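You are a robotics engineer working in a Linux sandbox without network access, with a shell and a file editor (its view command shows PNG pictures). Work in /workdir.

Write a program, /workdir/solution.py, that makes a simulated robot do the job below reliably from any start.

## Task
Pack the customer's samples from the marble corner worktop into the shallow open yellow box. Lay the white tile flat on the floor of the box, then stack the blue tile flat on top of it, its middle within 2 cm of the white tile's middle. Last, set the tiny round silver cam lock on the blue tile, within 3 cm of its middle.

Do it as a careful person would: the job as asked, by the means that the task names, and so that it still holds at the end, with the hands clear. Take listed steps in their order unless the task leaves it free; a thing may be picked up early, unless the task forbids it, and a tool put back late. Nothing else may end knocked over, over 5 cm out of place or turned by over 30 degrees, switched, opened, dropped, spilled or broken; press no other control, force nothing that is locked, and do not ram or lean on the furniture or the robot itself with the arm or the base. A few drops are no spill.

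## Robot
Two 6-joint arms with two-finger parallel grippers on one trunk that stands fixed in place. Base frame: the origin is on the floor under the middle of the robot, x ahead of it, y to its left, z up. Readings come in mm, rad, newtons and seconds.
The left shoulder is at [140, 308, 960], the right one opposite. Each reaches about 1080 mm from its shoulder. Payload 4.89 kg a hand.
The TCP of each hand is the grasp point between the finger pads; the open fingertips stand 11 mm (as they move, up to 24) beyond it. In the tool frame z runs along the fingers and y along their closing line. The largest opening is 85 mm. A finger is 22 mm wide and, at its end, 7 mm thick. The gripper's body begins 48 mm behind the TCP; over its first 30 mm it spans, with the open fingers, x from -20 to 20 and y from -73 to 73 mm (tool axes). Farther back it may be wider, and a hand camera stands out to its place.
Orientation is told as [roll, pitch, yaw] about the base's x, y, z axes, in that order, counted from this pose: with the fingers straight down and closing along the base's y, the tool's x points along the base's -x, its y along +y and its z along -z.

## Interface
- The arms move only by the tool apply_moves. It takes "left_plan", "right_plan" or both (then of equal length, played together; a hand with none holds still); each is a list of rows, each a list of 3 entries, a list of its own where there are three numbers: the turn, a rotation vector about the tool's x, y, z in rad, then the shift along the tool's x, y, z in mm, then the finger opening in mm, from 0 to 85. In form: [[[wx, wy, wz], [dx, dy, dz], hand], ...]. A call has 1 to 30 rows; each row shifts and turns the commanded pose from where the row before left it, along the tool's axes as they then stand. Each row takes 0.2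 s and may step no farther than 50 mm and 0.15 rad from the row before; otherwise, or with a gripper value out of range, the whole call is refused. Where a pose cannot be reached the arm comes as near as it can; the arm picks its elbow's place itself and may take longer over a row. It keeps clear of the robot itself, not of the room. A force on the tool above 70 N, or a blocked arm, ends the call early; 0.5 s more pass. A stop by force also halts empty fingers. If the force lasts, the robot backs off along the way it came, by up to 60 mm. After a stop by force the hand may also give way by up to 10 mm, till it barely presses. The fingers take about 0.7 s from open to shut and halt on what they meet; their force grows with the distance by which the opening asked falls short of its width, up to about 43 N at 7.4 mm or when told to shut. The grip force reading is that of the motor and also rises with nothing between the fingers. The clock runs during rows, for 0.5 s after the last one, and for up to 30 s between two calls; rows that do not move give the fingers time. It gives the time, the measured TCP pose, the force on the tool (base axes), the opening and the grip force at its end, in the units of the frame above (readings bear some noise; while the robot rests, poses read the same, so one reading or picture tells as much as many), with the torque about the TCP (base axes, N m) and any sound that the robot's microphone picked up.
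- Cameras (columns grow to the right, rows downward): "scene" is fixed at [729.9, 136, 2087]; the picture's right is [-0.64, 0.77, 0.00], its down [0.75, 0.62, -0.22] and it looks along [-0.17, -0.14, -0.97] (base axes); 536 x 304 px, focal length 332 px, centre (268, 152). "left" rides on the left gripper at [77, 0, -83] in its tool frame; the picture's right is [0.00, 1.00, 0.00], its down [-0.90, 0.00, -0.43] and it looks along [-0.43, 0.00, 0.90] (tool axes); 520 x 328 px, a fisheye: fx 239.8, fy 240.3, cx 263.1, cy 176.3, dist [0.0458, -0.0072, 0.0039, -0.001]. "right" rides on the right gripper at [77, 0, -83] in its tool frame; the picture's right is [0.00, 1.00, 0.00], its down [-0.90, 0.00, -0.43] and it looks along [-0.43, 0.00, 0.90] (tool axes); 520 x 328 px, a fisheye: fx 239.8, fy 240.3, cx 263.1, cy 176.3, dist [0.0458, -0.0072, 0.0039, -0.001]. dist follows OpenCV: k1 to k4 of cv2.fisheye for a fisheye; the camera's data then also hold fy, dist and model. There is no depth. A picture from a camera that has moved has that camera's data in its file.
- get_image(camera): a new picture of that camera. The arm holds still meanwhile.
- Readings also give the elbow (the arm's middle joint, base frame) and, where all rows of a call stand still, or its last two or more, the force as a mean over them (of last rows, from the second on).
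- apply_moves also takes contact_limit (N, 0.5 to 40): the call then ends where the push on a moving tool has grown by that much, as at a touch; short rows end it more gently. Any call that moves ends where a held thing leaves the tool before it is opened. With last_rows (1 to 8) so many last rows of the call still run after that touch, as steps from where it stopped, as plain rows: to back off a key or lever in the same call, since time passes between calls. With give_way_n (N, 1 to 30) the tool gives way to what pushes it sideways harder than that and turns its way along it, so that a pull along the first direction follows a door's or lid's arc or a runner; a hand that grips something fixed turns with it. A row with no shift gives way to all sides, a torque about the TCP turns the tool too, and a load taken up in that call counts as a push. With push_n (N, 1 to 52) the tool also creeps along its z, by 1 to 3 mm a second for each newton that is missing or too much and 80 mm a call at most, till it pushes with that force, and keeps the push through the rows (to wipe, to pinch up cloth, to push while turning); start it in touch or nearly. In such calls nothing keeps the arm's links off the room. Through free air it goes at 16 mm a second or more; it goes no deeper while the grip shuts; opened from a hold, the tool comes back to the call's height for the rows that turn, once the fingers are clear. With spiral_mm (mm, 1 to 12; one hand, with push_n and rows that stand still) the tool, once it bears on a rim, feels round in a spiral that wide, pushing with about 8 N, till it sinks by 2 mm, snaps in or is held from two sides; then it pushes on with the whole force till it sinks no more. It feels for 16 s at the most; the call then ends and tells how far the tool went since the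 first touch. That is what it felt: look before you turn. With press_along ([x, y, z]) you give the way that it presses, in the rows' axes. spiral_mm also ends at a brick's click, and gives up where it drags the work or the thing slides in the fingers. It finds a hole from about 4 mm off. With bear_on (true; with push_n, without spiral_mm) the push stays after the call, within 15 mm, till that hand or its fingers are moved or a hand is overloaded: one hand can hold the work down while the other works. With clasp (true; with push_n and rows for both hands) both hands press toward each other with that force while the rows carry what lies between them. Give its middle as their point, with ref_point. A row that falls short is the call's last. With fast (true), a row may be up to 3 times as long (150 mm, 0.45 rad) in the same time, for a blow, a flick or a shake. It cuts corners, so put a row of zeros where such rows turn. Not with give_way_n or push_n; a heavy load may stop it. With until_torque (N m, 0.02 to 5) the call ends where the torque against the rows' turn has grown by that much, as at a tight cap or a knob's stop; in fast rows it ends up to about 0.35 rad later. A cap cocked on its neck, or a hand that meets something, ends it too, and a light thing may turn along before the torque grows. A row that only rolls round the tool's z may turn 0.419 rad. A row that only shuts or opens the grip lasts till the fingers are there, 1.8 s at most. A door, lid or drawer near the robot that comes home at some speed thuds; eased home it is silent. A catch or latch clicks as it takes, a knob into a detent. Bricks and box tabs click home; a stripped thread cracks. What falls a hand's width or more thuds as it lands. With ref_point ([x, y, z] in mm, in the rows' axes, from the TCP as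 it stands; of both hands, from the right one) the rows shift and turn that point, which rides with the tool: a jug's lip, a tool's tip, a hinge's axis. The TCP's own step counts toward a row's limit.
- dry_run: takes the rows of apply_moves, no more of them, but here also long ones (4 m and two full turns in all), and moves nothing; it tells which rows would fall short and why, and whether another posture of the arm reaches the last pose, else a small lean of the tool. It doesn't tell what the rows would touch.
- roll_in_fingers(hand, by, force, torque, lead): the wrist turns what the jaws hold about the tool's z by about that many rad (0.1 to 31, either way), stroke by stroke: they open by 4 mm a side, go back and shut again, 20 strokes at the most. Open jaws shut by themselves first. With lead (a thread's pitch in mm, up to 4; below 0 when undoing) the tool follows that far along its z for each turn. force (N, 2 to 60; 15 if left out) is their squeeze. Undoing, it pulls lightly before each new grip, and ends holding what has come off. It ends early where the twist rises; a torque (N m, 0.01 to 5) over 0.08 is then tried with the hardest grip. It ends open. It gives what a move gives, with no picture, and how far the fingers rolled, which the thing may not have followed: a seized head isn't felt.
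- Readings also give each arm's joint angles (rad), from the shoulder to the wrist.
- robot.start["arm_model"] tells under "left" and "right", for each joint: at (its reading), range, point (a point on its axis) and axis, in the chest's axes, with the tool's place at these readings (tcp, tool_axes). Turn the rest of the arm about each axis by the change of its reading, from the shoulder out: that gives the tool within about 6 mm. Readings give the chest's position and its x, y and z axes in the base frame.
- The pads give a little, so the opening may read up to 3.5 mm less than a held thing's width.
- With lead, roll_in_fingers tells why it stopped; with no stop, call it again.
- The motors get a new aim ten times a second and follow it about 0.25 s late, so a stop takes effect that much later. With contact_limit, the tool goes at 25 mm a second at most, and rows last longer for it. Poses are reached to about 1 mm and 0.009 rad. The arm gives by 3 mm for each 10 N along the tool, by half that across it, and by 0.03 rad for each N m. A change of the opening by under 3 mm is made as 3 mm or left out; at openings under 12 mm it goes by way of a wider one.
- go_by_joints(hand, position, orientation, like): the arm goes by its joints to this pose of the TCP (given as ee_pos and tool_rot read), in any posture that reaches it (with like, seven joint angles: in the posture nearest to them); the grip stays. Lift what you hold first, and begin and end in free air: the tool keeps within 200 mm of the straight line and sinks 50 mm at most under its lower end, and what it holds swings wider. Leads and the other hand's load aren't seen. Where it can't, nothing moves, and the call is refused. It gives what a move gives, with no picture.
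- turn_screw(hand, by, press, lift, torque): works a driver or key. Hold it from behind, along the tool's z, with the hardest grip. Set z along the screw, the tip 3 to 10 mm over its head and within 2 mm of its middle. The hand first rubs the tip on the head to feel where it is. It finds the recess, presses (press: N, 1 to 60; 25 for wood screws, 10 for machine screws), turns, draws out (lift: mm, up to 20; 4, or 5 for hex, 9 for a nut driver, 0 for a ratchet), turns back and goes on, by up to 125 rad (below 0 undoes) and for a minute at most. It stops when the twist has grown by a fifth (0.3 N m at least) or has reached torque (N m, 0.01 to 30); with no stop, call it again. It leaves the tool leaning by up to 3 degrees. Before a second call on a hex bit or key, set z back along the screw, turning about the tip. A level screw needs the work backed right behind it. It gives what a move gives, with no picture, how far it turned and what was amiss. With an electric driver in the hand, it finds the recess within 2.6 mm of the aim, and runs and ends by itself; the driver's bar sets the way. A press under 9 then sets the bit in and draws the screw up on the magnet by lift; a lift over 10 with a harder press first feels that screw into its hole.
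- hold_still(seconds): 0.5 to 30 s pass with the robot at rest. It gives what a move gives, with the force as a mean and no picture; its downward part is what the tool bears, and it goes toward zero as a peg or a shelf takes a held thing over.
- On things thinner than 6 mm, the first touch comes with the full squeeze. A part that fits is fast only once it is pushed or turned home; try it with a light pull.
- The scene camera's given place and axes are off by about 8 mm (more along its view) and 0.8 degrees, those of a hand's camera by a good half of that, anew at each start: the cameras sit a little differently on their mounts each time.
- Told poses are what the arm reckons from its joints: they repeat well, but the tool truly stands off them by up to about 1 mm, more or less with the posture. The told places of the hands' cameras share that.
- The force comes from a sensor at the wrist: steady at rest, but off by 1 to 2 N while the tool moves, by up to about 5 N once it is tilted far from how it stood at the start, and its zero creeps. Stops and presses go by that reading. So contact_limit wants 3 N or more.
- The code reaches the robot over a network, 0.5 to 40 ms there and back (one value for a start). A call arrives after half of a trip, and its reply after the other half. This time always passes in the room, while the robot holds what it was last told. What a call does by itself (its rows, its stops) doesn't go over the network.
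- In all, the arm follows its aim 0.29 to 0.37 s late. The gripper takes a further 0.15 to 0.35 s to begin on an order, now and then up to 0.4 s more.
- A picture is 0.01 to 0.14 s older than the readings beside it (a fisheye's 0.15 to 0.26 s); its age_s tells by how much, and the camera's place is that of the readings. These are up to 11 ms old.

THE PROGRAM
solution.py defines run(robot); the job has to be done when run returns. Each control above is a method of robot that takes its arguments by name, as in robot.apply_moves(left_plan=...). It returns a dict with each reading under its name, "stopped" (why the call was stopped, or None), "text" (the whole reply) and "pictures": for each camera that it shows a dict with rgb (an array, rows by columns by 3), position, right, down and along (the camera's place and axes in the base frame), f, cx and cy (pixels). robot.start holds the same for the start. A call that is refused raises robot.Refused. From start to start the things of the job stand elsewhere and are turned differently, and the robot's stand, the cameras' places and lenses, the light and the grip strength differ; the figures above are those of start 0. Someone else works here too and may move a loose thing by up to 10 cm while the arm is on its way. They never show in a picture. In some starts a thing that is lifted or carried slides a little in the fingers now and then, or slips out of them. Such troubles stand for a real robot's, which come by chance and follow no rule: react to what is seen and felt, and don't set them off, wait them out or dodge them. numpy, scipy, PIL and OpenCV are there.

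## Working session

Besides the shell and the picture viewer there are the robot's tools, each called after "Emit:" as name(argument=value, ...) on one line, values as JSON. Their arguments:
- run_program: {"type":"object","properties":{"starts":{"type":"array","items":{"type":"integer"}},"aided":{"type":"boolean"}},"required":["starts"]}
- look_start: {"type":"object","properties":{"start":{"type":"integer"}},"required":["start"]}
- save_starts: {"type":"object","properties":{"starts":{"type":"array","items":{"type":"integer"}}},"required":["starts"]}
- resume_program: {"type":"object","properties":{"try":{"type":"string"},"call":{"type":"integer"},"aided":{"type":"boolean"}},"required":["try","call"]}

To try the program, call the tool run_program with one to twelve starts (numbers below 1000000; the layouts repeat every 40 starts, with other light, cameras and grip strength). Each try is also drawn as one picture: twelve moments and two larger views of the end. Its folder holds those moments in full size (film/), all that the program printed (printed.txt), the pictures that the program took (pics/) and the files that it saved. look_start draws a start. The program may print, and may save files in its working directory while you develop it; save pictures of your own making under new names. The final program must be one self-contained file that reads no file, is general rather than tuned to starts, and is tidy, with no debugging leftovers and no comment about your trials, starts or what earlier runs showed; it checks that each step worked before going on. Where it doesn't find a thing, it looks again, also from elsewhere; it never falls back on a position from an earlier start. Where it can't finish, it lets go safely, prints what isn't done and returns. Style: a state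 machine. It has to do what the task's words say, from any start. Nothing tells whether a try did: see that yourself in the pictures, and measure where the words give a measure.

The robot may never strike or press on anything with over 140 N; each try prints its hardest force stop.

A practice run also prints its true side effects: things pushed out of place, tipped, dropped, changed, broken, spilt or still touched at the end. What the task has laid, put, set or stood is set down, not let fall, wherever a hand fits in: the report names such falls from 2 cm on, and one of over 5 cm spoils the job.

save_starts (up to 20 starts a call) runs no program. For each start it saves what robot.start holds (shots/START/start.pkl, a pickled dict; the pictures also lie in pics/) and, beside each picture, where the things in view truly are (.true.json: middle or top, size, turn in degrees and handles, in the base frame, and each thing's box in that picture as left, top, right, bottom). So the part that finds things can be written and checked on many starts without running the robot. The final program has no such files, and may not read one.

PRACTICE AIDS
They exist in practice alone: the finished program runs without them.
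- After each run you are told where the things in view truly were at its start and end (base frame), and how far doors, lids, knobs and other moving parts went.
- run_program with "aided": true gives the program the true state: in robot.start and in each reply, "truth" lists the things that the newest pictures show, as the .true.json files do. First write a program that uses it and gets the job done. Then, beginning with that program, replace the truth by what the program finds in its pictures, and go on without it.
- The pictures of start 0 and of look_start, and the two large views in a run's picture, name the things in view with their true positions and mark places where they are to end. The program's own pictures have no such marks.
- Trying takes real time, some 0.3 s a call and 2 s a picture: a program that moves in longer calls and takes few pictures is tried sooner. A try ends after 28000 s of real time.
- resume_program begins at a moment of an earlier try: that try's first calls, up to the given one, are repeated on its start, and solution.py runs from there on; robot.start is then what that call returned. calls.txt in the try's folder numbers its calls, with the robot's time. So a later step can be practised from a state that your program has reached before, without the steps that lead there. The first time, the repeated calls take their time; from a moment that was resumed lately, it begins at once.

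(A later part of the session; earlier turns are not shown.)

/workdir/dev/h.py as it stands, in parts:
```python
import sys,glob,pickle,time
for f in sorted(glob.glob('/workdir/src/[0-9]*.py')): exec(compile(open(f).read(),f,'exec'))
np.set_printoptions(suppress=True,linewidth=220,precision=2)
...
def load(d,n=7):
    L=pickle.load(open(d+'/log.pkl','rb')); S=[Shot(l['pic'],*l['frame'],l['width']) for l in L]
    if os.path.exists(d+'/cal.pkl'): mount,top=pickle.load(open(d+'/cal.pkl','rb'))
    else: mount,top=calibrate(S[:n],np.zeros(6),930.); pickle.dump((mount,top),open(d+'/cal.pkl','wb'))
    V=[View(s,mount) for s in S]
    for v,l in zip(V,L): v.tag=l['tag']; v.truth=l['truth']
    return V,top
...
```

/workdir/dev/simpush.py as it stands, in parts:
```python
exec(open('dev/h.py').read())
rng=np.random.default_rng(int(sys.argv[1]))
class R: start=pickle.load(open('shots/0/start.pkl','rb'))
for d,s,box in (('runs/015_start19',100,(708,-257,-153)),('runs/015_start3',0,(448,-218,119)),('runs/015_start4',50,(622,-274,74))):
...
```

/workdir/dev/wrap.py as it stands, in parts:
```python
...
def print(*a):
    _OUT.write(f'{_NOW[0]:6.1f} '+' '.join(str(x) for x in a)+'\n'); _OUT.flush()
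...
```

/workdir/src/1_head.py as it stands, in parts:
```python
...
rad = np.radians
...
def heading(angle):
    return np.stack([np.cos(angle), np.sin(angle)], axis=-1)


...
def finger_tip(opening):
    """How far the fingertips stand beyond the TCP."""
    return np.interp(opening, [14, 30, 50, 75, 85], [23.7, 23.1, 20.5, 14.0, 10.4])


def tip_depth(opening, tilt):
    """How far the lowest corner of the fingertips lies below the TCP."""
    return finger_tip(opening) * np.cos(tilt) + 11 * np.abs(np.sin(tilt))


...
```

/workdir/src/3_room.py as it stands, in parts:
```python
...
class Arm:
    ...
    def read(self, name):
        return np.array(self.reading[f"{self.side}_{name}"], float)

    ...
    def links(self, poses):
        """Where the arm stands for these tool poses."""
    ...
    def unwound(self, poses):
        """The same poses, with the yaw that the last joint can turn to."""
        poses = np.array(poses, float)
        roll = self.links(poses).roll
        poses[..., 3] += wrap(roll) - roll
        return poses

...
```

```bash
cd /workdir; sed -i "s/^class R: start=/class R: Refused=KeyError; start=/" dev/simpush.py; python3 dev/simpush.py 1 10
```

```text
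100 [1034.   38.   85.] [861. -15.] 30 rT55 25 le85 6 3s
100 [1090.   25.   89.] [861. -15.] 38 le30 37 NONE at [1103.   28.   78.] 5s
100 [967.  14. 175.] [ 932. -178.] 4 0s
100 [1021.   23.  151.] [ 931. -103.] 27 le85 4 1s
100 [1054.   17.  144.] [ 887. -185.] 31 le85 7 1s
100 [946.  43. 161.] [919. -88.] 6 0s
100 [1032.   22.  138.] [890. -42.] 31 lT85 26 lT85 6 3s
100 [1027.   73.   62.] [ 936. -163.] 26 le85 5 1s
100 [964.  69. 126.] [ 878. -129.] 29 le85 6 1s
100 [1063.   65.   66.] [ 923. -130.] 30 lT85 7 1s
0 [933.  44.  38.] [ 779. -104.] 6 0s
0 [973.  36. 169.] [788. -12.] 6 0s
0 [999.  80.  57.] [763. -43.] 26 lT85 4 1s
0 [1038.   15.    4.] [769. -17.] 41 lT85 4 1s
0 [1058.   83.  120.] [ 782. -116.] 38 le85 29 lT85 6 3s
0 [1081.   73.  176.] [ 788. -109.] 30 lT85 23 lT85 4 2s
0 [1029.   51.  157.] [ 788. -180.] 28 lT85 5 1s
0 [942.  64. 100.] [819. -26.] 27 le85! 3 1s
0 [947.  68.  56.] [811. -95.] 19 le55 3 1s
0 [987.  26. 173.] [797. -64.] 24 lT85 2 1s
50 [1057.   24.  113.] [922. -31.] 36 le30 35 NONE at [1061.   -9.  114.] 2s
50 [998.  80.  75.] [ 847. -196.] 26 le85 5 1s
50 [973.  48.  65.] [ 934. -161.] 6 0s
50 [1015.   70.  167.] [ 932. -174.] 26 le85 4 1s
50 [949.  67.  15.] [ 854. -152.] 5 0s
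50 [1047.   32.   16.] [ 862. -138.] 25 lT85 4 2s
50 [1071.   66.   73.] [ 878. -110.] 32 lT85 22 re85 4 2s
50 [1037.   30.  109.] [ 912. -175.] 34 le85 28 le85 4 2s
50 [1042.   61.  130.] [890. -50.] 36 le85 24 lT85 6 2s
50 [1028.   32.   39.] [ 835. -187.] 7 0s
```

```bash
cd /workdir; sed 's#/workdir/src/#/workdir/src_019/#' dev/h.py > /tmp/h_old.py; sed "s#dev/h.py#/tmp/h_old.py#" dev/simpush.py > /tmp/sp_old.py; python3 /tmp/sp_old.py 1 10 | grep -E "NONE|1090|1057"; grep -h -E "truth white" runs/01[59]_start19/dev.txt | head -4; python3 - <<'E'
import json,glob
for s in range(20):
    T={}
    for f in glob.glob(f'/workdir/shots/{s}/pics/*.true.json'):
        for t in json.load(open(f))['things']:
            if 'centre' in t and t['name'] in('wall tile','kit tray','cam lock','faucet carton'): T[(t['name'],tuple(t['centre'][:2]))]=t['yaw']
    print(s,' '.join(f"{k[0].split()[1]}({k[1][0]:.0f},{k[1][1]:.0f},{v:.0f})" for k,v in sorted(T.items())))
E
```

```text
100 [1090.   25.   89.] [861. -15.] 38 lT85 32 rT55 27 le85! 29 re85 4 5s
 109.3    truth white [1034.0, 38.0, 934.0] -> [1090.0, 25.0, 934.0] 179.0 tilt 0
  94.5    truth white [1034.0, 38.0, 934.0] -> [963.0, -2.0, 934.0] 173.0 tilt 0
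 136.0    truth white [963.0, -2.0, 934.0] -> [961.0, -79.0, 934.0] 161.0 tilt 0
 171.2    truth white [708.0, -258.0, 976.0] -> [707.0, -258.0, 938.0] 117.0 tilt 0
0 lock(788,-474,30) tray(591,-308,62) tile(794,-235,-90) tile(895,3,66)
1 lock(668,-296,169) tray(509,-397,-141) tile(659,-152,-90) tile(820,72,-90)
2 lock(865,-260,135) tray(665,-436,137) tile(930,65,130) tile(1001,-116,-90)
3 lock(639,-465,17) tray(448,-218,119) tile(750,-74,-90) tile(925,47,63)
4 lock(753,-263,131) tray(622,-274,74) tile(834,-156,-90) tile(858,22,-165)
5 lock(683,-459,-153) tray(529,-309,57) tile(750,-206,-90) tile(1025,45,62)
6 lock(586,-345,157) tile(764,-230,-90) tile(987,49,75)
7 lock(677,-431,37) tray(477,-210,132) tile(752,53,67) tile(755,-292,-90)
8 lock(667,-456,-10) tray(698,-280,147) tile(849,-77,-90) tile(947,44,-105)
9 lock(772,-219,-38) tray(742,-361,-27) tile(839,-159,-90) tile(839,84,-20)
10 lock(819,-418,107) tray(624,-338,-52) tile(894,66,-75) tile(904,-158,-90)
11 lock(599,-183,33) tray(691,-342,-166) tile(786,-154,-90) tile(940,76,-96)
12 tile(851,97,-4) tile(934,-56,-90)
13 lock(697,-244,-163) tray(639,-343,179) tile(785,-161,-90) tile(844,52,171)
14 lock(800,-209,-105) tray(561,-418,127) tile(833,43,159) tile(862,-118,-90)
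15 lock(511,-443,-130) tray(650,-376,-78) tile(630,-151,-90) tile(949,27,-138)
16 lock(668,-390,-14) tray(546,-226,159) tile(802,-159,-90) tile(905,48,108)
17 lock(807,-158,171) tray(645,-412,115) tile(909,67,-114) tile(953,-183,-90)
18 lock(665,-459,-112) tray(475,-219,172) tile(717,-276,-90) tile(964,36,-82)
19 lock(768,-422,84) tray(708,-257,-153) tile(861,-15,-90) tile(1034,38,175)
```

```bash
cd /workdir; grep -A2 "  push" runs/019_start19/dev.txt runs/025_start5/dev.txt| grep feel; cat > /tmp/a.py <<'E'
exec(open('dev/h.py').read())
class Rb: start=pickle.load(open('shots/0/start.pkl','rb'))
for side in ('left','right'):
  a=Arm(Rb,side)
  for tilt in (35,47,55,60,65,70):
    for turn in (120,140,155,168,-120,-140,-155,-168):
        best=None
        for x in np.arange(900,1200,4.):
            yaw=np.arctan2(25-a.base[1],x-a.base[0])+rad(turn); t=rad(tilt)
            pl=np.array([x,25])+heading(yaw)*(finger_tip(0)*np.sin(t)-11*np.cos(t))
            p=a.unwound(np.r_[pl,940+tip_depth(0,t),yaw,t]); l=a.links(p)
            if l.spare_reach>8 and abs(l.roll)<2.98: best=(x,l)
        if best and tilt>=47 and side=='left':
            x,l=best; lk=(l.wrist-l.housing)/120; h=l.wrist-140*lk; print(side,tilt,turn,x,'housing',h.round(),'low',round(h[2]-45),'end',l.forearm_end.round())
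E
python3 /tmp/a.py
```

```text
runs/019_start19/dev.txt-  76.9    feel True F 0.4 4.4 above end; pose [1032.5    2.3  960.5] [131.4  60.3]
runs/019_start19/dev.txt- 117.2    feel True F 0.0 4.6 above end; pose [961.3  96.5 957. ] [134.6  35.4]
runs/025_start5/dev.txt-  67.6    feel False F 2.6 1.8 above end; pose [1036.1  106.5  953.4] [135.4  50.1]
left 47 120 956.0 housing [ 799.  222. 1101.] low 1056 end [ 850.  353. 1109.]
left 47 140 1012.0 housing [ 806.  204. 1058.] low 1013 end [ 855.  333. 1078.]
left 47 155 1036.0 housing [ 802.  177. 1039.] low 994 end [ 852.  305. 1065.]
left 47 168 1048.0 housing [ 795.  147. 1031.] low 986 end [ 847.  274. 1059.]
left 47 -120 952.0 housing [ 689.  -31. 1066.] low 1021 end [ 779.   74. 1084.]
left 47 -140 1004.0 housing [ 726.    9. 1040.] low 995 end [ 804.  122. 1065.]
left 47 -155 1032.0 housing [ 752.   47. 1030.] low 985 end [ 821.  165. 1059.]
left 55 120 972.0 housing [ 812.  243. 1068.] low 1023 end [ 858.  374. 1078.]
left 55 140 1028.0 housing [ 819.  221. 1016.] low 971 end [ 862.  352. 1040.]
left 55 155 1052.0 housing [814. 191. 998.] low 953 end [ 857.  320. 1027.]
left 55 168 1068.0 housing [808. 156. 990.] low 945 end [ 854.  284. 1022.]
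left 55 -120 960.0 housing [ 685.  -47. 1026.] low 981 end [ 775.   57. 1047.]
left 55 -140 1016.0 housing [727.  -2. 998.] low 953 end [ 804.  111. 1028.]
left 55 -155 1048.0 housing [757.  40. 990.] low 945 end [ 823.  159. 1022.]
left 60 120 976.0 housing [ 815.  254. 1045.] low 1000 end [ 859.  386. 1056.]
left 60 140 1032.0 housing [824. 231. 988.] low 943 end [ 863.  362. 1015.]
left 60 155 1060.0 housing [822. 198. 971.] low 926 end [ 861.  328. 1003.]
left 60 168 1076.0 housing [814. 160. 964.] low 919 end [857. 289. 998.]
left 60 -120 964.0 housing [684. -57. 998.] low 953 end [ 775.   47. 1022.]
left 60 -140 1020.0 housing [728. -10. 971.] low 926 end [ 803.  104. 1003.]
left 60 -155 1052.0 housing [758.  36. 964.] low 919 end [822. 156. 998.]
left 65 120 984.0 housing [ 823.  263. 1020.] low 975 end [ 865.  396. 1032.]
left 65 140 1036.0 housing [832. 239. 958.] low 913 end [867. 371. 988.]
left 65 155 1064.0 housing [829. 204. 943.] low 898 end [864. 335. 977.]
left 65 168 1080.0 housing [819. 164. 938.] low 893 end [858. 294. 973.]
left 65 -120 960.0 housing [679. -66. 968.] low 923 end [768.  38. 995.]
left 65 -140 1020.0 housing [727. -17. 943.] low 898 end [800.  97. 977.]
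left 65 -155 1056.0 housing [761.  32. 937.] low 892 end [822. 152. 973.]
left 70 120 984.0 housing [824. 272. 992.] low 947 end [ 864.  405. 1006.]
left 70 140 1032.0 housing [836. 246. 927.] low 882 end [866. 379. 960.]
left 70 155 1064.0 housing [834. 209. 915.] low 870 end [865. 341. 951.]
left 70 168 1008.0 housing [754. 173. 911.] low 866 end [790. 303. 948.]
left 70 -120 956.0 housing [677. -76. 936.] low 891 end [765.  29. 966.]
left 70 -140 1016.0 housing [726. -24. 915.] low 870 end [796.  91. 951.]
```

```bash
cd /workdir; ls; ls src dev; wc -l src/*.py; cat dev/build.sh; cat dev/ed.py
```

```text
dev
pics
runs
shots
solution.py
src
src_019
start0
dev:
aided.py
base.py
build.sh
ed.py
ev.py
fit.py
geo.py
h.py
kin.py
locks.py
m0.png
m10.png
mounts.pkl
mp.py
o.png
o2.png
probe_turn.py
s.sh
simpush.py
summ.py
truth.py
vis.py
wrap.py

src:
1_head.py
2_vision.py
3_room.py
4_job.py
  136 src/1_head.py
  287 src/2_vision.py
  261 src/3_room.py
  671 src/4_job.py
 1355 total
#!/bin/sh
cd /workdir; cat src/[0-9]*.py > solution.py; [ "$1" = final ] || cat dev/wrap.py >> solution.py; python3 -m py_compile solution.py; rm -rf __pycache__
def sub(p,a,b):
    s=open(p).read(); assert s.count(a)==1,(a,s.count(a)); open(p,'w').write(s.replace(a,b))
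def between(p,a,b,new):
    s=open(p).read(); i=s.index(a); j=s.index(b,i); open(p,'w').write(s[:i]+new+s[j:])
H='src/1_head.py'; V='src/2_vision.py'; R='src/3_room.py'; J='src/4_job.py'; W='dev/wrap.py'
```

```bash
cd /workdir; cat src/1_head.py src/3_room.py
```

```text
"""Packs the white tile, the blue tile and the cam lock into the yellow box.

The right hand's camera surveys the worktop, and the right hand does the carrying. Either hand may
push a tile to where it can be grasped. Lengths are in mm and angles in rad, in the base frame.

A tool pose is (x, y, z, yaw, tilt): the camera looks past the fingers along yaw, and a positive tilt
leans the wrist that way. A thing's pose is (x, y, z, yaw, pitch, roll) of the middle of its
underside, with its long side along yaw.
"""
import itertools
from collections import namedtuple
from enum import Enum, auto
from functools import cached_property

import cv2
import numpy as np
from scipy import ndimage
from scipy.optimize import least_squares
from scipy.spatial.transform import Rotation

rad = np.radians
UP = np.array([0.0, 0.0, 1.0, 0.0, 0.0])

# The kitchen. The worktop's height and near end are cautious first guesses, which the survey replaces.
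WORKTOP_Z, WORKTOP_END_X = 930.0, 360.0
CABINETS_Z, CABINETS_OVERHANG = 1376.0, 15.0
WALL_Y = -725.0
CLUTTER_HEIGHT = 170.0
BOX_FLOOR, BOX_WALL = 4.0, 5.0

# The hand: its largest opening, the camera's place in the tool frame, and the two tilts between
# which it turns a lock that has fallen over.
WIDE_OPEN = 85.0
CAMERA = np.array([77.0, 0.0, -83.0])
TURNING_TILTS = rad([-18, 50])


# ---------------------------------------------------------------- geometry

def wrap(angle, period=2 * np.pi):
    return (angle + period / 2) % period - period / 2


def heading(angle):
    return np.stack([np.cos(angle), np.sin(angle)], axis=-1)


def length(vectors):
    return np.linalg.norm(vectors, axis=-1)


def ramp(value, low, high):
    return np.clip((value - low) / (high - low), 0, 1)


def combinations(*choices):
    """Every way to take one of each kind of choice, as one array for each kind."""
    return np.array(list(itertools.product(*choices))).T


def blur(image, sigma):
    return cv2.GaussianBlur(image, (0, 0), sigma)


def disc(radius):
    return cv2.getStructuringElement(cv2.MORPH_ELLIPSE, (2 * radius + 1, 2 * radius + 1))


def plane_grid(low, high, step, z):
    x, y = np.meshgrid(np.arange(low[0], high[0], step), np.arange(low[1], high[1], step), indexing="ij")
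    return np.stack([x, y, np.full(x.shape, z)], axis=-1).astype(np.float32)


def tool_axes(poses):
    """The tool's x, y and z axes, as the columns of a matrix for each tool pose."""
    cy, sy, ct, st = np.cos(poses[..., 3]), np.sin(poses[..., 3]), np.cos(poses[..., 4]), np.sin(poses[..., 4])
    entries = [-cy * ct, -sy, -cy * st, -sy * ct, cy, -sy * st, st, 0 * st, -ct]
    return np.stack(entries, axis=-1).reshape(poses.shape[:-1] + (3, 3))


def thing_axes(poses):
    return Rotation.from_euler("ZYX", poses[..., 3:6].reshape(-1, 3)).as_matrix().reshape(poses.shape[:-1] + (3, 3))


def tool_points(poses, points):
    return poses[..., None, :3] + points @ np.swapaxes(tool_axes(poses), -1, -2)


def thing_points(poses, points):
    return poses[..., None, :3] + points @ np.swapaxes(thing_axes(poses), -1, -2)


def seen_from(pose, xy):
    """Places on the worktop, measured along and across a thing from its middle."""
    shift = xy - pose[:2]
    return np.stack([shift @ heading(pose[3]), shift @ heading(pose[3] + np.pi / 2)], axis=-1)


def finger_tip(opening):
    """How far the fingertips stand beyond the TCP."""
    return np.interp(opening, [14, 30, 50, 75, 85], [23.7, 23.1, 20.5, 14.0, 10.4])


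def tip_depth(opening, tilt):
    """How far the lowest corner of the fingertips lies below the TCP."""
    return finger_tip(opening) * np.cos(tilt) + 11 * np.abs(np.sin(tilt))


def hand_parts(opening):
    """Convex lumps that together enclose pads, knuckles, links and palm, in the tool frame."""
    gap, tip = opening / 2, finger_tip(opening)
    link = max(gap + 30, 50)
    prisms = [(11, [(gap, tip), (gap + 7, tip), (gap + 12, tip - 14), (gap + 13, tip - 38), (gap, tip - 38)]),
              (15, [(gap, tip - 38), (gap + 17, tip - 37), (gap + 26, tip - 44), (gap + 26, -50), (gap - 6, -50)]),
              (20, [(gap + 10, tip - 46), (link, -48), (link - 5, -65), (gap - 6, -65)]),
              (38, [(0, -66), (42, -66), (42, -85), (0, -85)])]
    return [np.array([(x, side * y, z) for x in (-half, 0, half) for y, z in profile])
            for half, profile in prisms for side in (-1, 1)]


def hand_points(opening):
    camera = [(x, y, -68) for x in (60, 100) for y in (-24, 0, 24)]
    wrist = [(50 * np.cos(a), 50 * np.sin(a), z) for a in np.arange(4) * np.pi / 2 for z in (-120, -180)]
    return np.vstack(hand_parts(opening) + [camera, wrist])


def anneal(cost, seed, spread, rounds=8, size=150):
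    """Minimises cost(candidates, progress) by sampling ever closer around the best so far."""
    random = np.random.default_rng(0)
    best = seed[None]
    for step in range(rounds):
        noise = random.normal(size=(size,) + seed.shape) * np.asarray(spread) * 0.68 ** step
        pool = np.concatenate([best, best[random.integers(len(best), size=size)] + noise])
        best = pool[np.argsort(cost(pool, step / (rounds - 1)))[:10]]
    return best


# ---------------------------------------------------------------- the worktop

class Room:
    """A chart of the worktop: how high it is, where it ends and what tall things stand on it."""

    LOW, HIGH, CELL = (200, -760), (1300, 400), 2.0

    def __init__(self, top):
        self.top, self.end_x = top, WORKTOP_END_X
        self.grid = plane_grid(self.LOW, self.HIGH, self.CELL, top)
        self.seen = np.zeros(self.grid.shape[:2] + (4,), bool)
        self.bare = np.zeros(self.grid.shape[:2], bool)
        self.clutter = np.zeros(self.grid.shape[:2], np.float32)
        self.inset = np.zeros(self.grid.shape[:2], np.float32)

    def chart(self, *views):
        """Takes in more views. What is brown or dark is floor if it lies before a broad stretch of
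        marble; behind one, dark is the sink and brown is something tall."""
        def broad(mask, kernel):
            return cv2.morphologyEx(mask.astype(np.uint8), cv2.MORPH_OPEN, kernel) > 0

        def distance_to(mask):
            return self.CELL * np.minimum(cv2.distanceTransform((~mask).astype(np.uint8), cv2.DIST_L2, 5), 500)

        def hulls(mask):
            filled = np.zeros(mask.shape, np.uint8)
            for contour in cv2.findContours(mask.astype(np.uint8), cv2.RETR_EXTERNAL, cv2.CHAIN_APPROX_SIMPLE)[0]:
                if cv2.contourArea(contour) * self.CELL ** 2 > 2500:
                    cv2.fillConvexPoly(filled, cv2.convexHull(contour), 1)
            return filled > 0

        sights = []
        for view in views:
            layers = cv2.merge([view.clear] + [view.classes[name] for name in ("pale", "brown", "dark")])
            found = view.sample(layers, self.grid) > 0.8
            sights.append(found & (found[..., 0] & (view.trust(self.grid) > 0.05))[..., None])
            self.seen |= sights[-1]
        seen, pale, brown, dark = np.moveaxis(self.seen, -1, 0)
        off = broad(brown | dark | ~seen, disc(6))
        stretches = ndimage.label(broad(~off, np.ones((60, 25), np.uint8)))[0]
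        marble = stretches == 1 + np.bincount(stretches.ravel(), minlength=2)[1:].argmax()
        behind_edge = np.maximum.accumulate(marble, axis=0)
        for found in sights:
            # Pale patches that are narrow or framed in brown are labels, not marble.
            self.bare |= broad(found[..., 1] & ~hulls(found[..., 2] & behind_edge), disc(9))
        tall = hulls(broad(brown & ~self.bare & behind_edge, disc(3)))
        self.clutter = CLUTTER_HEIGHT * (1 - ramp(distance_to(tall), 10, 25))
        self.inset = distance_to(~behind_edge | tall | broad(off & ~pale, disc(14)))

    def measure_end(self):
        """Finds where the worktop, and with it the row of wall cabinets, ends in front of the right arm."""
        edge = self.grid[(self.inset > 0).argmax(0), np.arange(self.grid.shape[1])]
        self.end_x = float(np.median(edge[np.abs(edge[:, 1] + 300) < 130, 0]))

    def at(self, layer, points):
        row, column = (np.clip(((points[..., axis] - self.LOW[axis]) / self.CELL + 0.5).astype(int), 0,
                               layer.shape[axis] - 1) for axis in (0, 1))
        return layer[row, column]

    def heights(self, things, margin, open_box=True):
        """The height of whatever is on top at each place, with the things grown by the margin."""
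        ground = self.top + self.clutter
        for thing in things:
            depth = (thing.size[:2] / 2 - np.abs(seen_from(thing.pose, self.grid[..., :2]))).min(-1)
            normal = thing_axes(thing.pose)[:, 2]
            z = thing.pose[2] + thing.size[2] - (self.grid[..., :2] - thing.pose[:2]) @ normal[:2] / normal[2]
            if thing.name == "box" and open_box:
                z = np.where(depth > BOX_WALL + margin, thing.pose[2] + BOX_FLOOR, z)
            ground = np.where(depth > -margin, np.maximum(ground, z), ground)
        return Ground(self, ground)


class Ground(namedtuple("Ground", "room layer")):
    def under(self, points):
        return self.room.at(self.layer, points)

    def gap(self, points):
        """How far the nearest of each set of points stands above the ground."""
        return (points[..., 2] - self.under(points)).min(-1)


# ---------------------------------------------------------------- the arms

class Slipped(Exception):
    """The held thing has left the fingers."""


class Blocked(Exception):
    """A move met something that wasn't expected."""


class NoWay(Exception):
    """No clear way was found for a move."""


Links = namedtuple("Links", "spare_reach roll elbow forearm_end housing wrist")


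def effort(steps):
    """A measure in mm for steps between tool poses."""
    return np.hypot(length(steps[..., :3]), 120 * length(steps[..., 3:]))


def resample(path, step, turn):
    """Poses along a path, evenly spaced and no farther apart than step and turn."""
    path = np.asarray(path)
    steps = np.diff(path, axis=0)
    marks = np.r_[0, np.cumsum(np.maximum(length(steps[:, :3]) / step, length(steps[:, 3:]) / turn) + 1e-9)]
    stops = np.linspace(0, marks[-1], int(np.ceil(marks[-1])) + 1)
    return np.stack([np.interp(stops, marks, part) for part in path.T], axis=-1)


class Arm:
    def __init__(self, robot, side):
        self.robot, self.side, self.reading = robot, side, robot.start
        self.opening = WIDE_OPEN
        self.load_width = None
        self.blocked_at = []
        model = robot.start["arm_model"][side]
        joints = np.array(model["point"]) + robot.start["chest position"]
        aside, wrist_axis = np.array(model["axis"][1]), np.array(model["axis"][5])
        self.base = joints[0]
        self.upper_arm, self.forearm = length(np.cross([joints[3] - joints[1], joints[4] - joints[3]], aside))
        self.offset = (joints[5] - joints[0]) @ aside
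        self.link = abs((joints[6] - joints[5]) @ wrist_axis)
        self.hand = np.subtract(model["tcp"], model["point"][5]) @ model["tool_axes"][2]

    def read(self, name):
        return np.array(self.reading[f"{self.side}_{name}"], float)

    @property
    def axes(self):
        return Rotation.from_euler("xyz", self.read("tool_rot")).as_matrix() @ np.diag([-1.0, 1.0, -1.0])

    @property
    def pose(self):
        _, tilt, yaw = self.read("tool_rot")
        return self.unwound(np.r_[self.read("ee_pos"), yaw, tilt])

    def links(self, poses):
        """Where the arm stands for these tool poses."""
        axes = tool_axes(poses)
        wrist = poses[..., :3] - self.hand * axes[..., 2]
        out = wrist - self.base
        azimuth = np.arctan2(out[..., 1], out[..., 0]) - np.arcsin(np.clip(self.offset / length(out[..., :2]), -1, 1))
        ahead = np.stack([np.cos(azimuth), np.sin(azimuth), 0 * azimuth], axis=-1)
        aside = np.cross(UP[:3], ahead)
        link = np.cross(axes[..., 2], aside)
        link /= length(link)[..., None]
        end = wrist - self.link * link - self.offset * aside
        span = length(end - self.base)
        bend = (self.upper_arm ** 2 + span ** 2 - self.forearm ** 2) / (2 * self.upper_arm * span)
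        slope = (np.arcsin((end[..., 2] - self.base[2]) / span) + np.arccos(np.clip(bend, -1, 1)))[..., None]
        elbow = self.base + self.upper_arm * (np.cos(slope) * ahead + np.sin(slope) * UP[:3])
        turned = poses[..., 3] - azimuth
        roll = turned + wrap(-np.arctan2((link * axes[..., 1]).sum(-1), -(link * axes[..., 0]).sum(-1)) - turned)
        housing = wrist - (self.link + 20) * link
        return Links(self.upper_arm + self.forearm - span, roll, elbow, end, housing, wrist)

    def unwound(self, poses):
        """The same poses, with the yaw that the last joint can turn to."""
        poses = np.array(poses, float)
        roll = self.links(poses).roll
        poses[..., 3] += wrap(roll) - roll
        return poses

    def strain(self, poses, ground):
        """By how many mm the poses overstep the arm's reach or bring its links too near the room."""
        links = self.links(poses)
        shares = np.array([0, 0.14, 0.26, 0.42, 0.6, 0.8, 1, 1.06])[:, None]
        forearm = links.elbow[..., None, :] * (1 - shares) + links.forearm_end[..., None, :] * shares
        balls = np.concatenate([forearm, np.stack([links.housing, links.wrist], axis=-2)], axis=-2)
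        radii = np.array([64, 66, 63, 42, 42, 45, 66, 66, 65, 66])
        to_cabinets = length(np.maximum([ground.room.end_x - CABINETS_OVERHANG, CABINETS_Z] - balls[..., ::2], 0))
        free = np.min([to_cabinets, balls[..., 1] - WALL_Y, balls[..., 2] - ground.under(balls)], axis=0) - radii
        overstep = [8 - links.spare_reach, 200 * (np.abs(links.roll) - 2.98), -free.min(-1),
                    200 * (poses[..., 4] - rad(62)), 200 * (rad(-30) - poses[..., 4])]
        overstep += [25 - effort(poses - pose) for pose in self.blocked_at]
        return np.maximum(overstep, 0).sum(0)

    def trouble(self, poses, ground, opening, room=0.0):
        """The strain, plus the mm that the hand lacks to stand this far clear of the ground."""
        gap = ground.gap(tool_points(poses, hand_points(opening)))
        return self.strain(poses, ground) + np.maximum(room - gap, 0)

    def send(self, rows, **guard):
        """Plays the rows; tells whether they ended at a touch that was asked for."""
        self.reading = self.robot.apply_moves(**{f"{self.side}_plan": rows}, **guard)
        stopped = self.reading["stopped"] or ""
        self.check_load("left the tool" in stopped)
        if stopped and "as was asked" not in stopped:
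            raise Blocked(stopped)
        return bool(stopped)

    def check_load(self, reported=False):
        if self.load_width and (reported or self.read("width") < self.load_width - 5):
            self.load_width = None
            raise Slipped

    def play(self, poses, **guard):
        position, axes, rows = self.read("ee_pos"), self.axes, []
        for pose in poses:
            share = 0
            while share < 1:
                spin = Rotation.from_matrix(axes.T @ tool_axes(pose)).as_rotvec()
                shift = axes.T @ (pose[:3] - position)
                share = min(1, 0.145 / (length(spin) + 1e-9), 48 / (length(shift) + 1e-9))
                rows.append([(share * spin).tolist(), (share * shift).tolist(), self.opening])
                position, axes = position + share * axes @ shift, axes @ Rotation.from_rotvec(share * spin).as_matrix()
        return any(self.send(rows[first:first + 30], **guard) for first in range(0, len(rows), 30))

    def follow(self, path, step=40.0, turn=0.12, **guard):
        """Goes through these poses from where the tool stands; tells whether it stopped at a touch.
        Where it is blocked, it backs off the way it came and keeps away from there afterwards."""
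        poses = resample([self.pose, *path], step, turn)
        try:
            return self.play(poses[1:], **guard)
        except Blocked:
            self.blocked_at.append(self.pose)
            came_by = resample(poses, 8, 0.06)
            self.play(came_by[:effort(came_by - self.pose).argmin()][::-1][:6])
            raise

    def feel_down(self, pose):
        return self.follow([pose], step=4, contact_limit=4)

    def grip(self, opening):
        self.opening = float(opening)
        self.send([[[0, 0, 0], [0, 0, 0], self.opening]])
        return float(self.read("width"))

    def shoot(self):
        self.reading = self.robot.hold_still(seconds=0.5)
        self.check_load()
        picture = self.robot.get_image(camera=self.side)["pictures"][self.side]
        return Shot(picture, self.read("ee_pos"), self.axes, float(self.read("width")))


def find_way(start, goal, price, spread):
    """The cheapest path from start to goal over three free corners. price(poses) gives what each pose
    costs beside the way itself: (what must not be, what had better not be)."""
    shares = np.linspace(0, 1, 12, endpoint=False)[:, None]

    def paths(corners):
        ends = np.ones((len(corners), 1, 1))
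        knots = np.concatenate([ends * start, corners, ends * goal], axis=1)
        legs = knots[:, :-1, None] * (1 - shares) + knots[:, 1:, None] * shares
        return np.concatenate([legs.reshape(len(corners), -1, 5), knots[:, -1:]], axis=1)

    def cost(corners, _=None):
        path = paths(corners)
        faults, risks = price(path)
        steps = effort(np.diff(path, axis=1))
        return (steps * (1 + risks[:, 1:] + faults[:, 1:])).sum(1) + 60 * faults.max(1)

    corners = np.linspace(start, goal, 5)[None, 1:-1]
    if cost(corners)[0] > effort(goal - start) + 10:
        corners = anneal(cost, corners[0], spread, rounds=9, size=100)[:1]
    return paths(corners)[0], cost(corners)[0]
```

```bash
cd /workdir; sed -n 1,340p src/4_job.py
```

```text
# ---------------------------------------------------------------- the job

class Hold(namedtuple("Hold", "x z tilt")):
    """How a thing sits in the fingers: its underside's middle in the tool frame, and the tool's
    tilt at which it is level."""

    @classmethod
    def between(cls, tool, thing):
        x, _, z = (thing[:3] - tool[:3]) @ tool_axes(tool)
        return cls(x, z, tool[4] - thing[4] * np.cos(tool[3] - thing[3]))

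    def thing_pose(self, tool):
        return np.r_[tool[:3] + tool_axes(tool) @ [self.x, 0, self.z], tool[3], tool[4] - self.tilt, 0]

    def tool_poses(self, things):
        tools = np.concatenate([things[..., :4], np.full_like(things[..., :1], self.tilt)], axis=-1)
        tools[..., :3] -= tool_axes(tools) @ [self.x, 0, self.z]
        return tools

    def in_tool_frame(self, points):
        return [self.x, 0, self.z] + points @ tool_axes(np.array([0, 0, 0, 0, self.tilt]))

    def turned(self, tilt, radius):
        """The same hold on a round thing that is to be set down with the tool at another tilt."""
        up = radius * UP[:3]
        x, _, z = self.in_tool_frame(up) - up @ tool_axes(np.array([0, 0, 0, 0, tilt]))
        return Hold(x, z, tilt)


class Stroke(namedtuple("Stroke", "spot angle distance on_top")):
    """A way to slide a tile with shut fingertips: against a spot of its edge, or pressed on its top."""

    def result(self, pose):
        middle, yaw, steps = pose[:2].copy(), pose[3], 6
        step = heading(pose[3] + self.angle) * self.distance / steps
        for _ in range(steps):
            lever = self.spot[0] * heading(yaw + np.pi / 2) - self.spot[1] * heading(yaw)
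            turn = lever @ step / ((115 if self.on_top else 75) ** 2 + lever @ lever)
            middle, yaw = middle + step - turn * lever, yaw + turn
        return np.r_[middle, pose[2], yaw, 0, 0]


class State(Enum):
    PREPARE = auto()
    SURVEY = auto()
    CHOOSE = auto()
    LOCATE = auto()
    PUSH = auto()
    GRASP = auto()
    CARRY = auto()
    AIM = auto()
    SET_DOWN = auto()
    CHECK = auto()
    RECOVER = auto()
    FINISH = auto()


class Job:
    # Places on the worktop that the survey looks at: x, y, and the tool's yaw and tilt in degrees.
    SURVEY = [(540, -300, -20, 10), (800, -170, -45, 0), (780, -10, 0, 0), (620, -380, 50, 10), (600, -320, 110, 15),
              (560, -420, 155, 25), (760, -430, 155, 25), (820, -200, 165, 30), (850, 40, 170, 25), (1010, 10, 175, 40)]
    PARKED = {"left": (430, 510, 1035, 0, 0), "right": (410, -420, 1045, 0, 0)}
    POSSIBLE_GRASP = 12.0

    def __init__(self, robot):
        self.left, self.right = Arm(robot, "left"), Arm(robot, "right")
        self.box = Thing("box", (200, 140, 35), sure=0.4)
        self.white = Thing("white tile", (150, 75, 8), sure=0.27)
        self.blue = Thing("blue tile", (150, 75, 8), sure=0.4)
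        self.lock = Lock("cam lock", (14, 14, 12), sure=0.4)
        self.items = [self.white, self.blue, self.lock]
        self.room, self.mount = Room(WORKTOP_Z), np.zeros(6)
        self.views = []
        self.surveys = self.pushes = self.picks = self.aims = 0
        self.item = self.hold = self.target = None
        self.into_box = True
        self.felt = None
        self.failures = (Blocked, NoWay, robot.Refused)

    def run(self):
        state, failed_moves = State.PREPARE, 0
        for _ in range(600):
            if state is State.FINISH or failed_moves > 10 or len(self.left.blocked_at + self.right.blocked_at) > 3:
                break
            try:
                state = getattr(self, state.name.lower())()
            except Slipped:
                print(f"The {self.item.name} slipped out of the fingers.")
                state = State.RECOVER
            except self.failures as reason:
                print(f"A move in {state.name} failed: {reason}")
                failed_moves += 1
                state = State.RECOVER
        self.finish()

    # ------------------------------------------------------------ what is where

    def ground(self, margin, without=None, open_box=True):
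        things = [thing for thing in (self.box, *self.items) if thing is not without and thing.pose is not None]
        return self.room.heights(things, margin, open_box)

    def in_box(self, item):
        if item.pose is None or self.box.pose is None:
            return False
        return bool((np.abs(seen_from(self.box.pose, item.pose[:2])) < self.box.size[:2] / 2).all())

    def support(self, item):
        return (self.box, *self.items)[self.items.index(item)]

    def level_in_box(self, item):
        return self.room.top + BOX_FLOOR + sum(below.size[2] for below in self.items[:self.items.index(item)])

    def in_place(self, item):
        if not (self.in_box(item) and item.flat and item.upright) or abs(item.pose[2] - self.level_in_box(item)) > 3:
            return False
        if item is self.white:
            corners = seen_from(self.box.pose, thing_points(item.pose, item.sole)[:, :2])
            return bool((np.abs(corners) < self.box.size[:2] / 2 + 2).all())
        support = self.support(item)
        return self.in_place(support) and length(item.pose[:2] - support.pose[:2]) < (24 if item.small else 15)

    def move_box(self, pose):
        """Takes a new pose for the box; what lies in it goes along."""
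        turn = 0 if self.box.pose is None else wrap(pose[3] - self.box.pose[3], np.pi)
        for item in filter(self.in_box, self.items):
            along, across = seen_from(self.box.pose, item.pose[:2])
            yaw = self.box.pose[3] + turn
            item.pose[:2] = pose[:2] + along * heading(yaw) + across * heading(yaw + np.pi / 2)
            item.pose[3] += turn
        self.box.pose = pose

    def find(self, thing, views, centre, reach):
        """The likeliest sighting of the thing near the centre, at rest on what lies under it."""
        top = self.room.top
        if thing is self.box:
            return next(iter(thing.search(views, centre, reach, top)), Sighting(None, -1))
        under = [other for other in self.items[:self.items.index(thing)] if other.pose is not None]
        beneath = self.room.heights(under + [self.box] * (self.box.pose is not None), 0)
        found = []
        for level in {top, top if thing.pose is None else float(beneath.under(thing.pose))}:
            for pose, score in thing.search(views, centre, reach, level):
                rest = float(np.sort(beneath.under(thing_points(pose, 0.6 * thing.sole)))[len(thing.sole) // 2])
                if abs(rest - level) > 1:
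                    pose[2] = rest
                    pose, score = thing.refine(pose, views, (5, 5, 0, 0.02 * (not thing.small), 0, 0))
                found.append(Sighting(pose, score))

        def merit(sighting):
            place = sighting.pose[:2]
            expected = thing.pose is not None and length(place - thing.pose[:2]) < 10
            tried = sum(length(place - empty) < 8 for empty in thing.not_at)
            return sighting.score + 0.06 * expected - 0.2 * tried - 0.3 * (self.room.at(self.room.inset, place) == 0)

        best = max(found, key=merit, default=Sighting(None, -1))
        return best if thing.small or best.pose is None else self.allow_lean(thing, views, best)

    def allow_lean(self, tile, views, flat):
        """Lets a tile's sighting lean or lie higher, if it overlaps something that could bear it."""
        riders = list(filter(self.in_place, self.items[self.items.index(tile):]))
        others = [thing for thing in (self.box, *self.items) if thing.pose is not None and thing not in (tile, *riders)]
        if flat.score > 0.65 or np.ptp(self.room.heights(others, 10).under(thing_points(flat.pose, tile.sole))) < 3:
            return flat
        ground = self.room.heights(others, -3)
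        seeds = [(6, 0, 0), (18, 0.3, 0), (18, -0.3, 0), (20, 0, 0.6), (20, 0, -0.6)]
        leaning = [tile.refine(np.r_[flat.pose[:2], self.room.top + lift, flat.pose[3], pitch, roll], views,
                               (10, 10, 8, 0.08, 0.1, 0.18), ground=ground, rounds=10, size=200)
                   for lift, pitch, roll in seeds]
        best = max(leaning, key=lambda sighting: sighting.score)
        apart = length(best.pose[4:]) > rad(3) or best.pose[2] > flat.pose[2] + 5
        return best if apart and best.score > flat.score + 0.08 else flat

    # ------------------------------------------------------------ looking

    def travel(self, arm, goal):
        """Takes the empty hand to a pose, round whatever is in the way."""
        ground = self.ground(10, open_box=False)
        headroom = 45 if any(thing.pose is None for thing in (self.box, *self.items)) else 8

        def price(poses):
            faults = arm.trouble(poses, ground, arm.opening, headroom)
            return faults, 0 * faults

        start, goal = arm.pose, arm.unwound(goal)
        drawn_in = np.r_[self.PARKED[arm.side][:3], (start[3] + goal[3]) / 2, 0]
        for stops in ((start, goal), (start, drawn_in, goal)):
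            path = np.vstack([find_way(*leg, price, (70, 70, 20, 0.4, 0.2))[0] for leg in zip(stops, stops[1:])])
            faults, _ = price(path)
            if faults.max() < max(faults[0], faults[-1]) + 4:
                return arm.follow(path)
        raise NoWay("there is no clear way")

    def get_clear(self, arm):
        """Moves the hand straight up or down to the nearest height at which the arm is clear of everything."""
        shifts = np.arange(-20.0, 62, 2)
        poses = arm.pose + shifts[:, None] * UP
        trouble = arm.trouble(poses, self.ground(10, open_box=False), arm.opening, 12)
        arm.follow([poses[(trouble + 0.1 * np.abs(shifts)).argmin()]], step=15)

    def move_to_best(self, poses, costs):
        """Takes the open right hand to the cheapest of these poses that is clear of everything."""
        arm = self.right
        poses = arm.unwound(poses)
        costs = costs + 60 * arm.trouble(poses, self.ground(10, open_box=False), WIDE_OPEN, 10)
        arm.opening = WIDE_OPEN
        self.travel(arm, poses[costs.argmin()])

    def point_at(self, spot, distance, yaw, tilt):
        """Points the hand at the spot, as nearly in the asked way as it can."""
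        turns, tilts = rad([0, 25, -25, 50, -50, 90, -90, 135, -135, 180]), np.r_[tilt, rad([0, 15, 25, 35, 45])]
        scale, turn, tilts, short = combinations((1, 0.85, 0.7), turns, tilts, (0, 40, 80, 140))
        toward_base = self.right.base[:2] - spot[:2]
        places = spot[:2] + short[:, None] * toward_base / length(toward_base)
        poses = np.column_stack([places, spot[2] + 0 * short, yaw + turn, tilts])
        poses[:, :3] -= (distance * scale)[:, None] * tool_axes(poses)[..., 2]
        self.move_to_best(poses, 30 * np.abs(turn) + 60 * np.abs(tilts - tilt) + 80 * (1 - scale) + 0.7 * short)

    def look(self):
        self.views.append(View(self.right.shoot(), self.mount))
        self.room.chart(self.views[-1])
        return self.views[-1]

    def look_at(self, spot, distance, yaw, tilt):
        self.point_at(spot, distance, yaw, tilt)
        return self.look()

    def look_along(self, spot, *directions):
        """Takes a picture with the camera close to the spot, in one of these directions from it."""
        which, yaw, tilt, distance = combinations(range(len(directions)), rad(np.arange(0, 360, 15)),
                                                  rad([0, 15, 30, 45]), (105, 115, 130, 150, 180))
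        outward = np.array(directions)[which.astype(int)]
        poses = self.right.unwound(np.column_stack([spot + distance[:, None] * outward, yaw, tilt]))
        axes = tool_axes(poses)
        poses[:, :3] -= axes @ CAMERA
        down, aside, _ = np.einsum("ni,nij->jn", outward, axes)
        out_of_sight = (np.abs(aside) > 0.35) | (np.abs(down - 0.35) > 0.4)
        self.move_to_best(poses, distance + 0.05 * effort(poses - self.right.pose) + 200 * out_of_sight)
        return self.look()

    def look_closely(self, thing, aside):
        """Looks at a loose item the way it is to be grasped, and at the box and its load from above."""
        if thing is self.box or self.in_place(thing):
            yaw = self.right.pose[3]
            yaw += wrap(self.box.pose[3] + np.pi / 2 - yaw, np.pi)
            return self.look_at(thing.pose[:3], 125, yaw + aside, rad(20))
        pose, _ = self.best_grasp(thing)
        return self.look_at(thing.pose[:3], 95, pose[3] + aside, 0 if thing.small else rad(20) if aside else pose[4])

    def pin_down(self, thing, views=()):
        """Looks at the thing, from more than one side if need be, until it shows where it was thought to be."""
        views, aside = list(views), 0
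        for attempt in range(5):
            if attempt or not views:
                views = views[-1:] + [self.look_closely(thing, aside)]
            pose, score = self.find(thing, views, thing.pose, 130)
            aside = rad(70) * (-1) ** attempt
            if score < 0.5 * thing.sure:
                continue
            moved = length(pose[:2] - thing.pose[:2]) > 15
            if thing is self.box:
                self.move_box(pose)
            thing.pose = pose
            if thing is self.lock and self.inspect_lock():
                return True
            if moved:
                aside = 0
            elif score > thing.sure and (len(views) > 1 or thing.flat and thing is not self.lock):
                return True
        return False

    def inspect_lock(self):
        """Looks from close by where exactly the lock is and where its head points; tells whether it showed."""
        lock, (x, y, z) = self.lock, np.eye(3)
        view = self.look_along(lock.middle, z)
        standing = lock.trace(view, lock.STANDING, [np.pi])
        lying = lock.trace(view, lock.LYING, rad(np.arange(0, 180, 10)))
        if standing.score + lying.score < 0.95:
            lock.not_at.append(lock.pose[:2].copy())
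            return False
        on_side = lying.score > standing.score - 0.24
        lock.pose = lying.pose if on_side else standing.pose
        lock.upright = not on_side and lock.shows_cross(view, lock.middle + 6 * z, x, y)
        if on_side:
            end = np.r_[heading(lock.pose[3]), 0]
            view = self.look_along(lock.middle, (z + end) / np.sqrt(2), (z - end) / np.sqrt(2))
            end *= np.sign((view.eye - lock.middle) @ end)
            head = end if lock.shows_cross(view, lock.middle + z + 5.5 * end, z, np.cross(z, end)) else -end
            lock.pose[3] = np.arctan2(head[1], head[0])
        return True

    # ------------------------------------------------------------ planning

    def grasps(self, item, poses):
        """The ways to grasp the item at each of these poses: the tool's poses, and what each costs."""
        flips = rad(np.arange(0, 360, 180 if not item.small else 30 if item.upright else 90))
        offsets = (0, 3, -3, 6, -6) if item.small else (0, 15, -15, 30, -30, 45, -45)
        options = combinations(flips, rad([0, 10, -10, 20, -20, -25, 25, 30, 35]), offsets)
        if not item.upright:
            # From these two grasps, going to the other turning tilt brings the head up.
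            options = np.c_[options, [(np.pi, 0), TURNING_TILTS, (-2, -4)]]
        flip, tilt, offset = options
        width = item.size[1]
        x, y, z, yaw, pitch, roll = poses.T[..., None]
        yaw, pitch = yaw + flip, pitch * np.cos(flip)
        along = offset * np.cos(pitch) + finger_tip(width) * np.sin(tilt)
        z = z - offset * np.sin(pitch) - np.abs(roll) * width / 2 + 0.7 + tip_depth(width, tilt)
        tools = np.stack([x + along * np.cos(yaw), y + along * np.sin(yaw), z, yaw, tilt + 0 * z], axis=-1)
        tools = self.right.unwound(tools)
        points = tool_points(tools, np.vstack([hand_parts(width)[:2], hand_parts(self.opening_for(item))[:2]]).reshape(-1, 3))
        points = np.concatenate([points, tool_points(tools, hand_points(self.opening_for(item)))], axis=-2)
        tight, roomy = self.ground(1.5, without=item), self.ground(8, without=item)
        shallow = np.maximum(0.5 - tight.gap(points), 0)
        tools[..., 2] += np.minimum(shallow, 3)
        cost = np.abs(tilt - pitch) / rad(10) + np.abs(offset) / offsets[1] + 0.2 * np.abs(self.right.links(tools).roll)
        cost = np.where(np.isin(tilt, TURNING_TILTS), tilt - 8, cost)
        cost += 1.5 * (roomy.gap(points) < -1) + 0.5 * np.minimum(shallow, 3) + 15 * (shallow > 3) + 15 * (np.abs(roll) > 0.25)
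        strain = self.right.strain(tools + 18 * UP, tight)
        over_box = np.stack(np.broadcast_arrays(*self.box.pose[:2], self.box.pose[2] + 45 + tip_depth(width, tilt),
                                                self.box.pose[3] + np.array(flips)[:, None], tilt), axis=-1)
        cost += np.minimum(self.right.strain(self.right.unwound(over_box), tight).min(0), 4)
        return tools, cost + 15 * (strain > 0) + 0.1 * strain

    def best_grasp(self, item):
        tools, costs = self.grasps(item, item.pose[None])
        return tools[0, costs.argmin()], costs.min()

    @staticmethod
    def opening_for(item):
        return min(item.size[1] + 22, WIDE_OPEN)

    def load_points(self):
        return np.vstack([self.hold.in_tool_frame(self.item.sole), hand_points(self.item.size[1])])

    def places_in_box(self):
        """Poses for the held item on its support, and what each costs."""
        item, box, support = self.item, self.box, self.support(self.item)
        to_middle = box.pose[:2] - support.pose[:2]
        shares = np.array([0, 4, 8]) / max(length(to_middle), 8)
        turns = np.arange(12) * np.pi / 6 if item.small else (0, np.pi)
        yaws = [yaw + turn for yaw in {box.pose[3], support.pose[3]} for turn in turns]
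```

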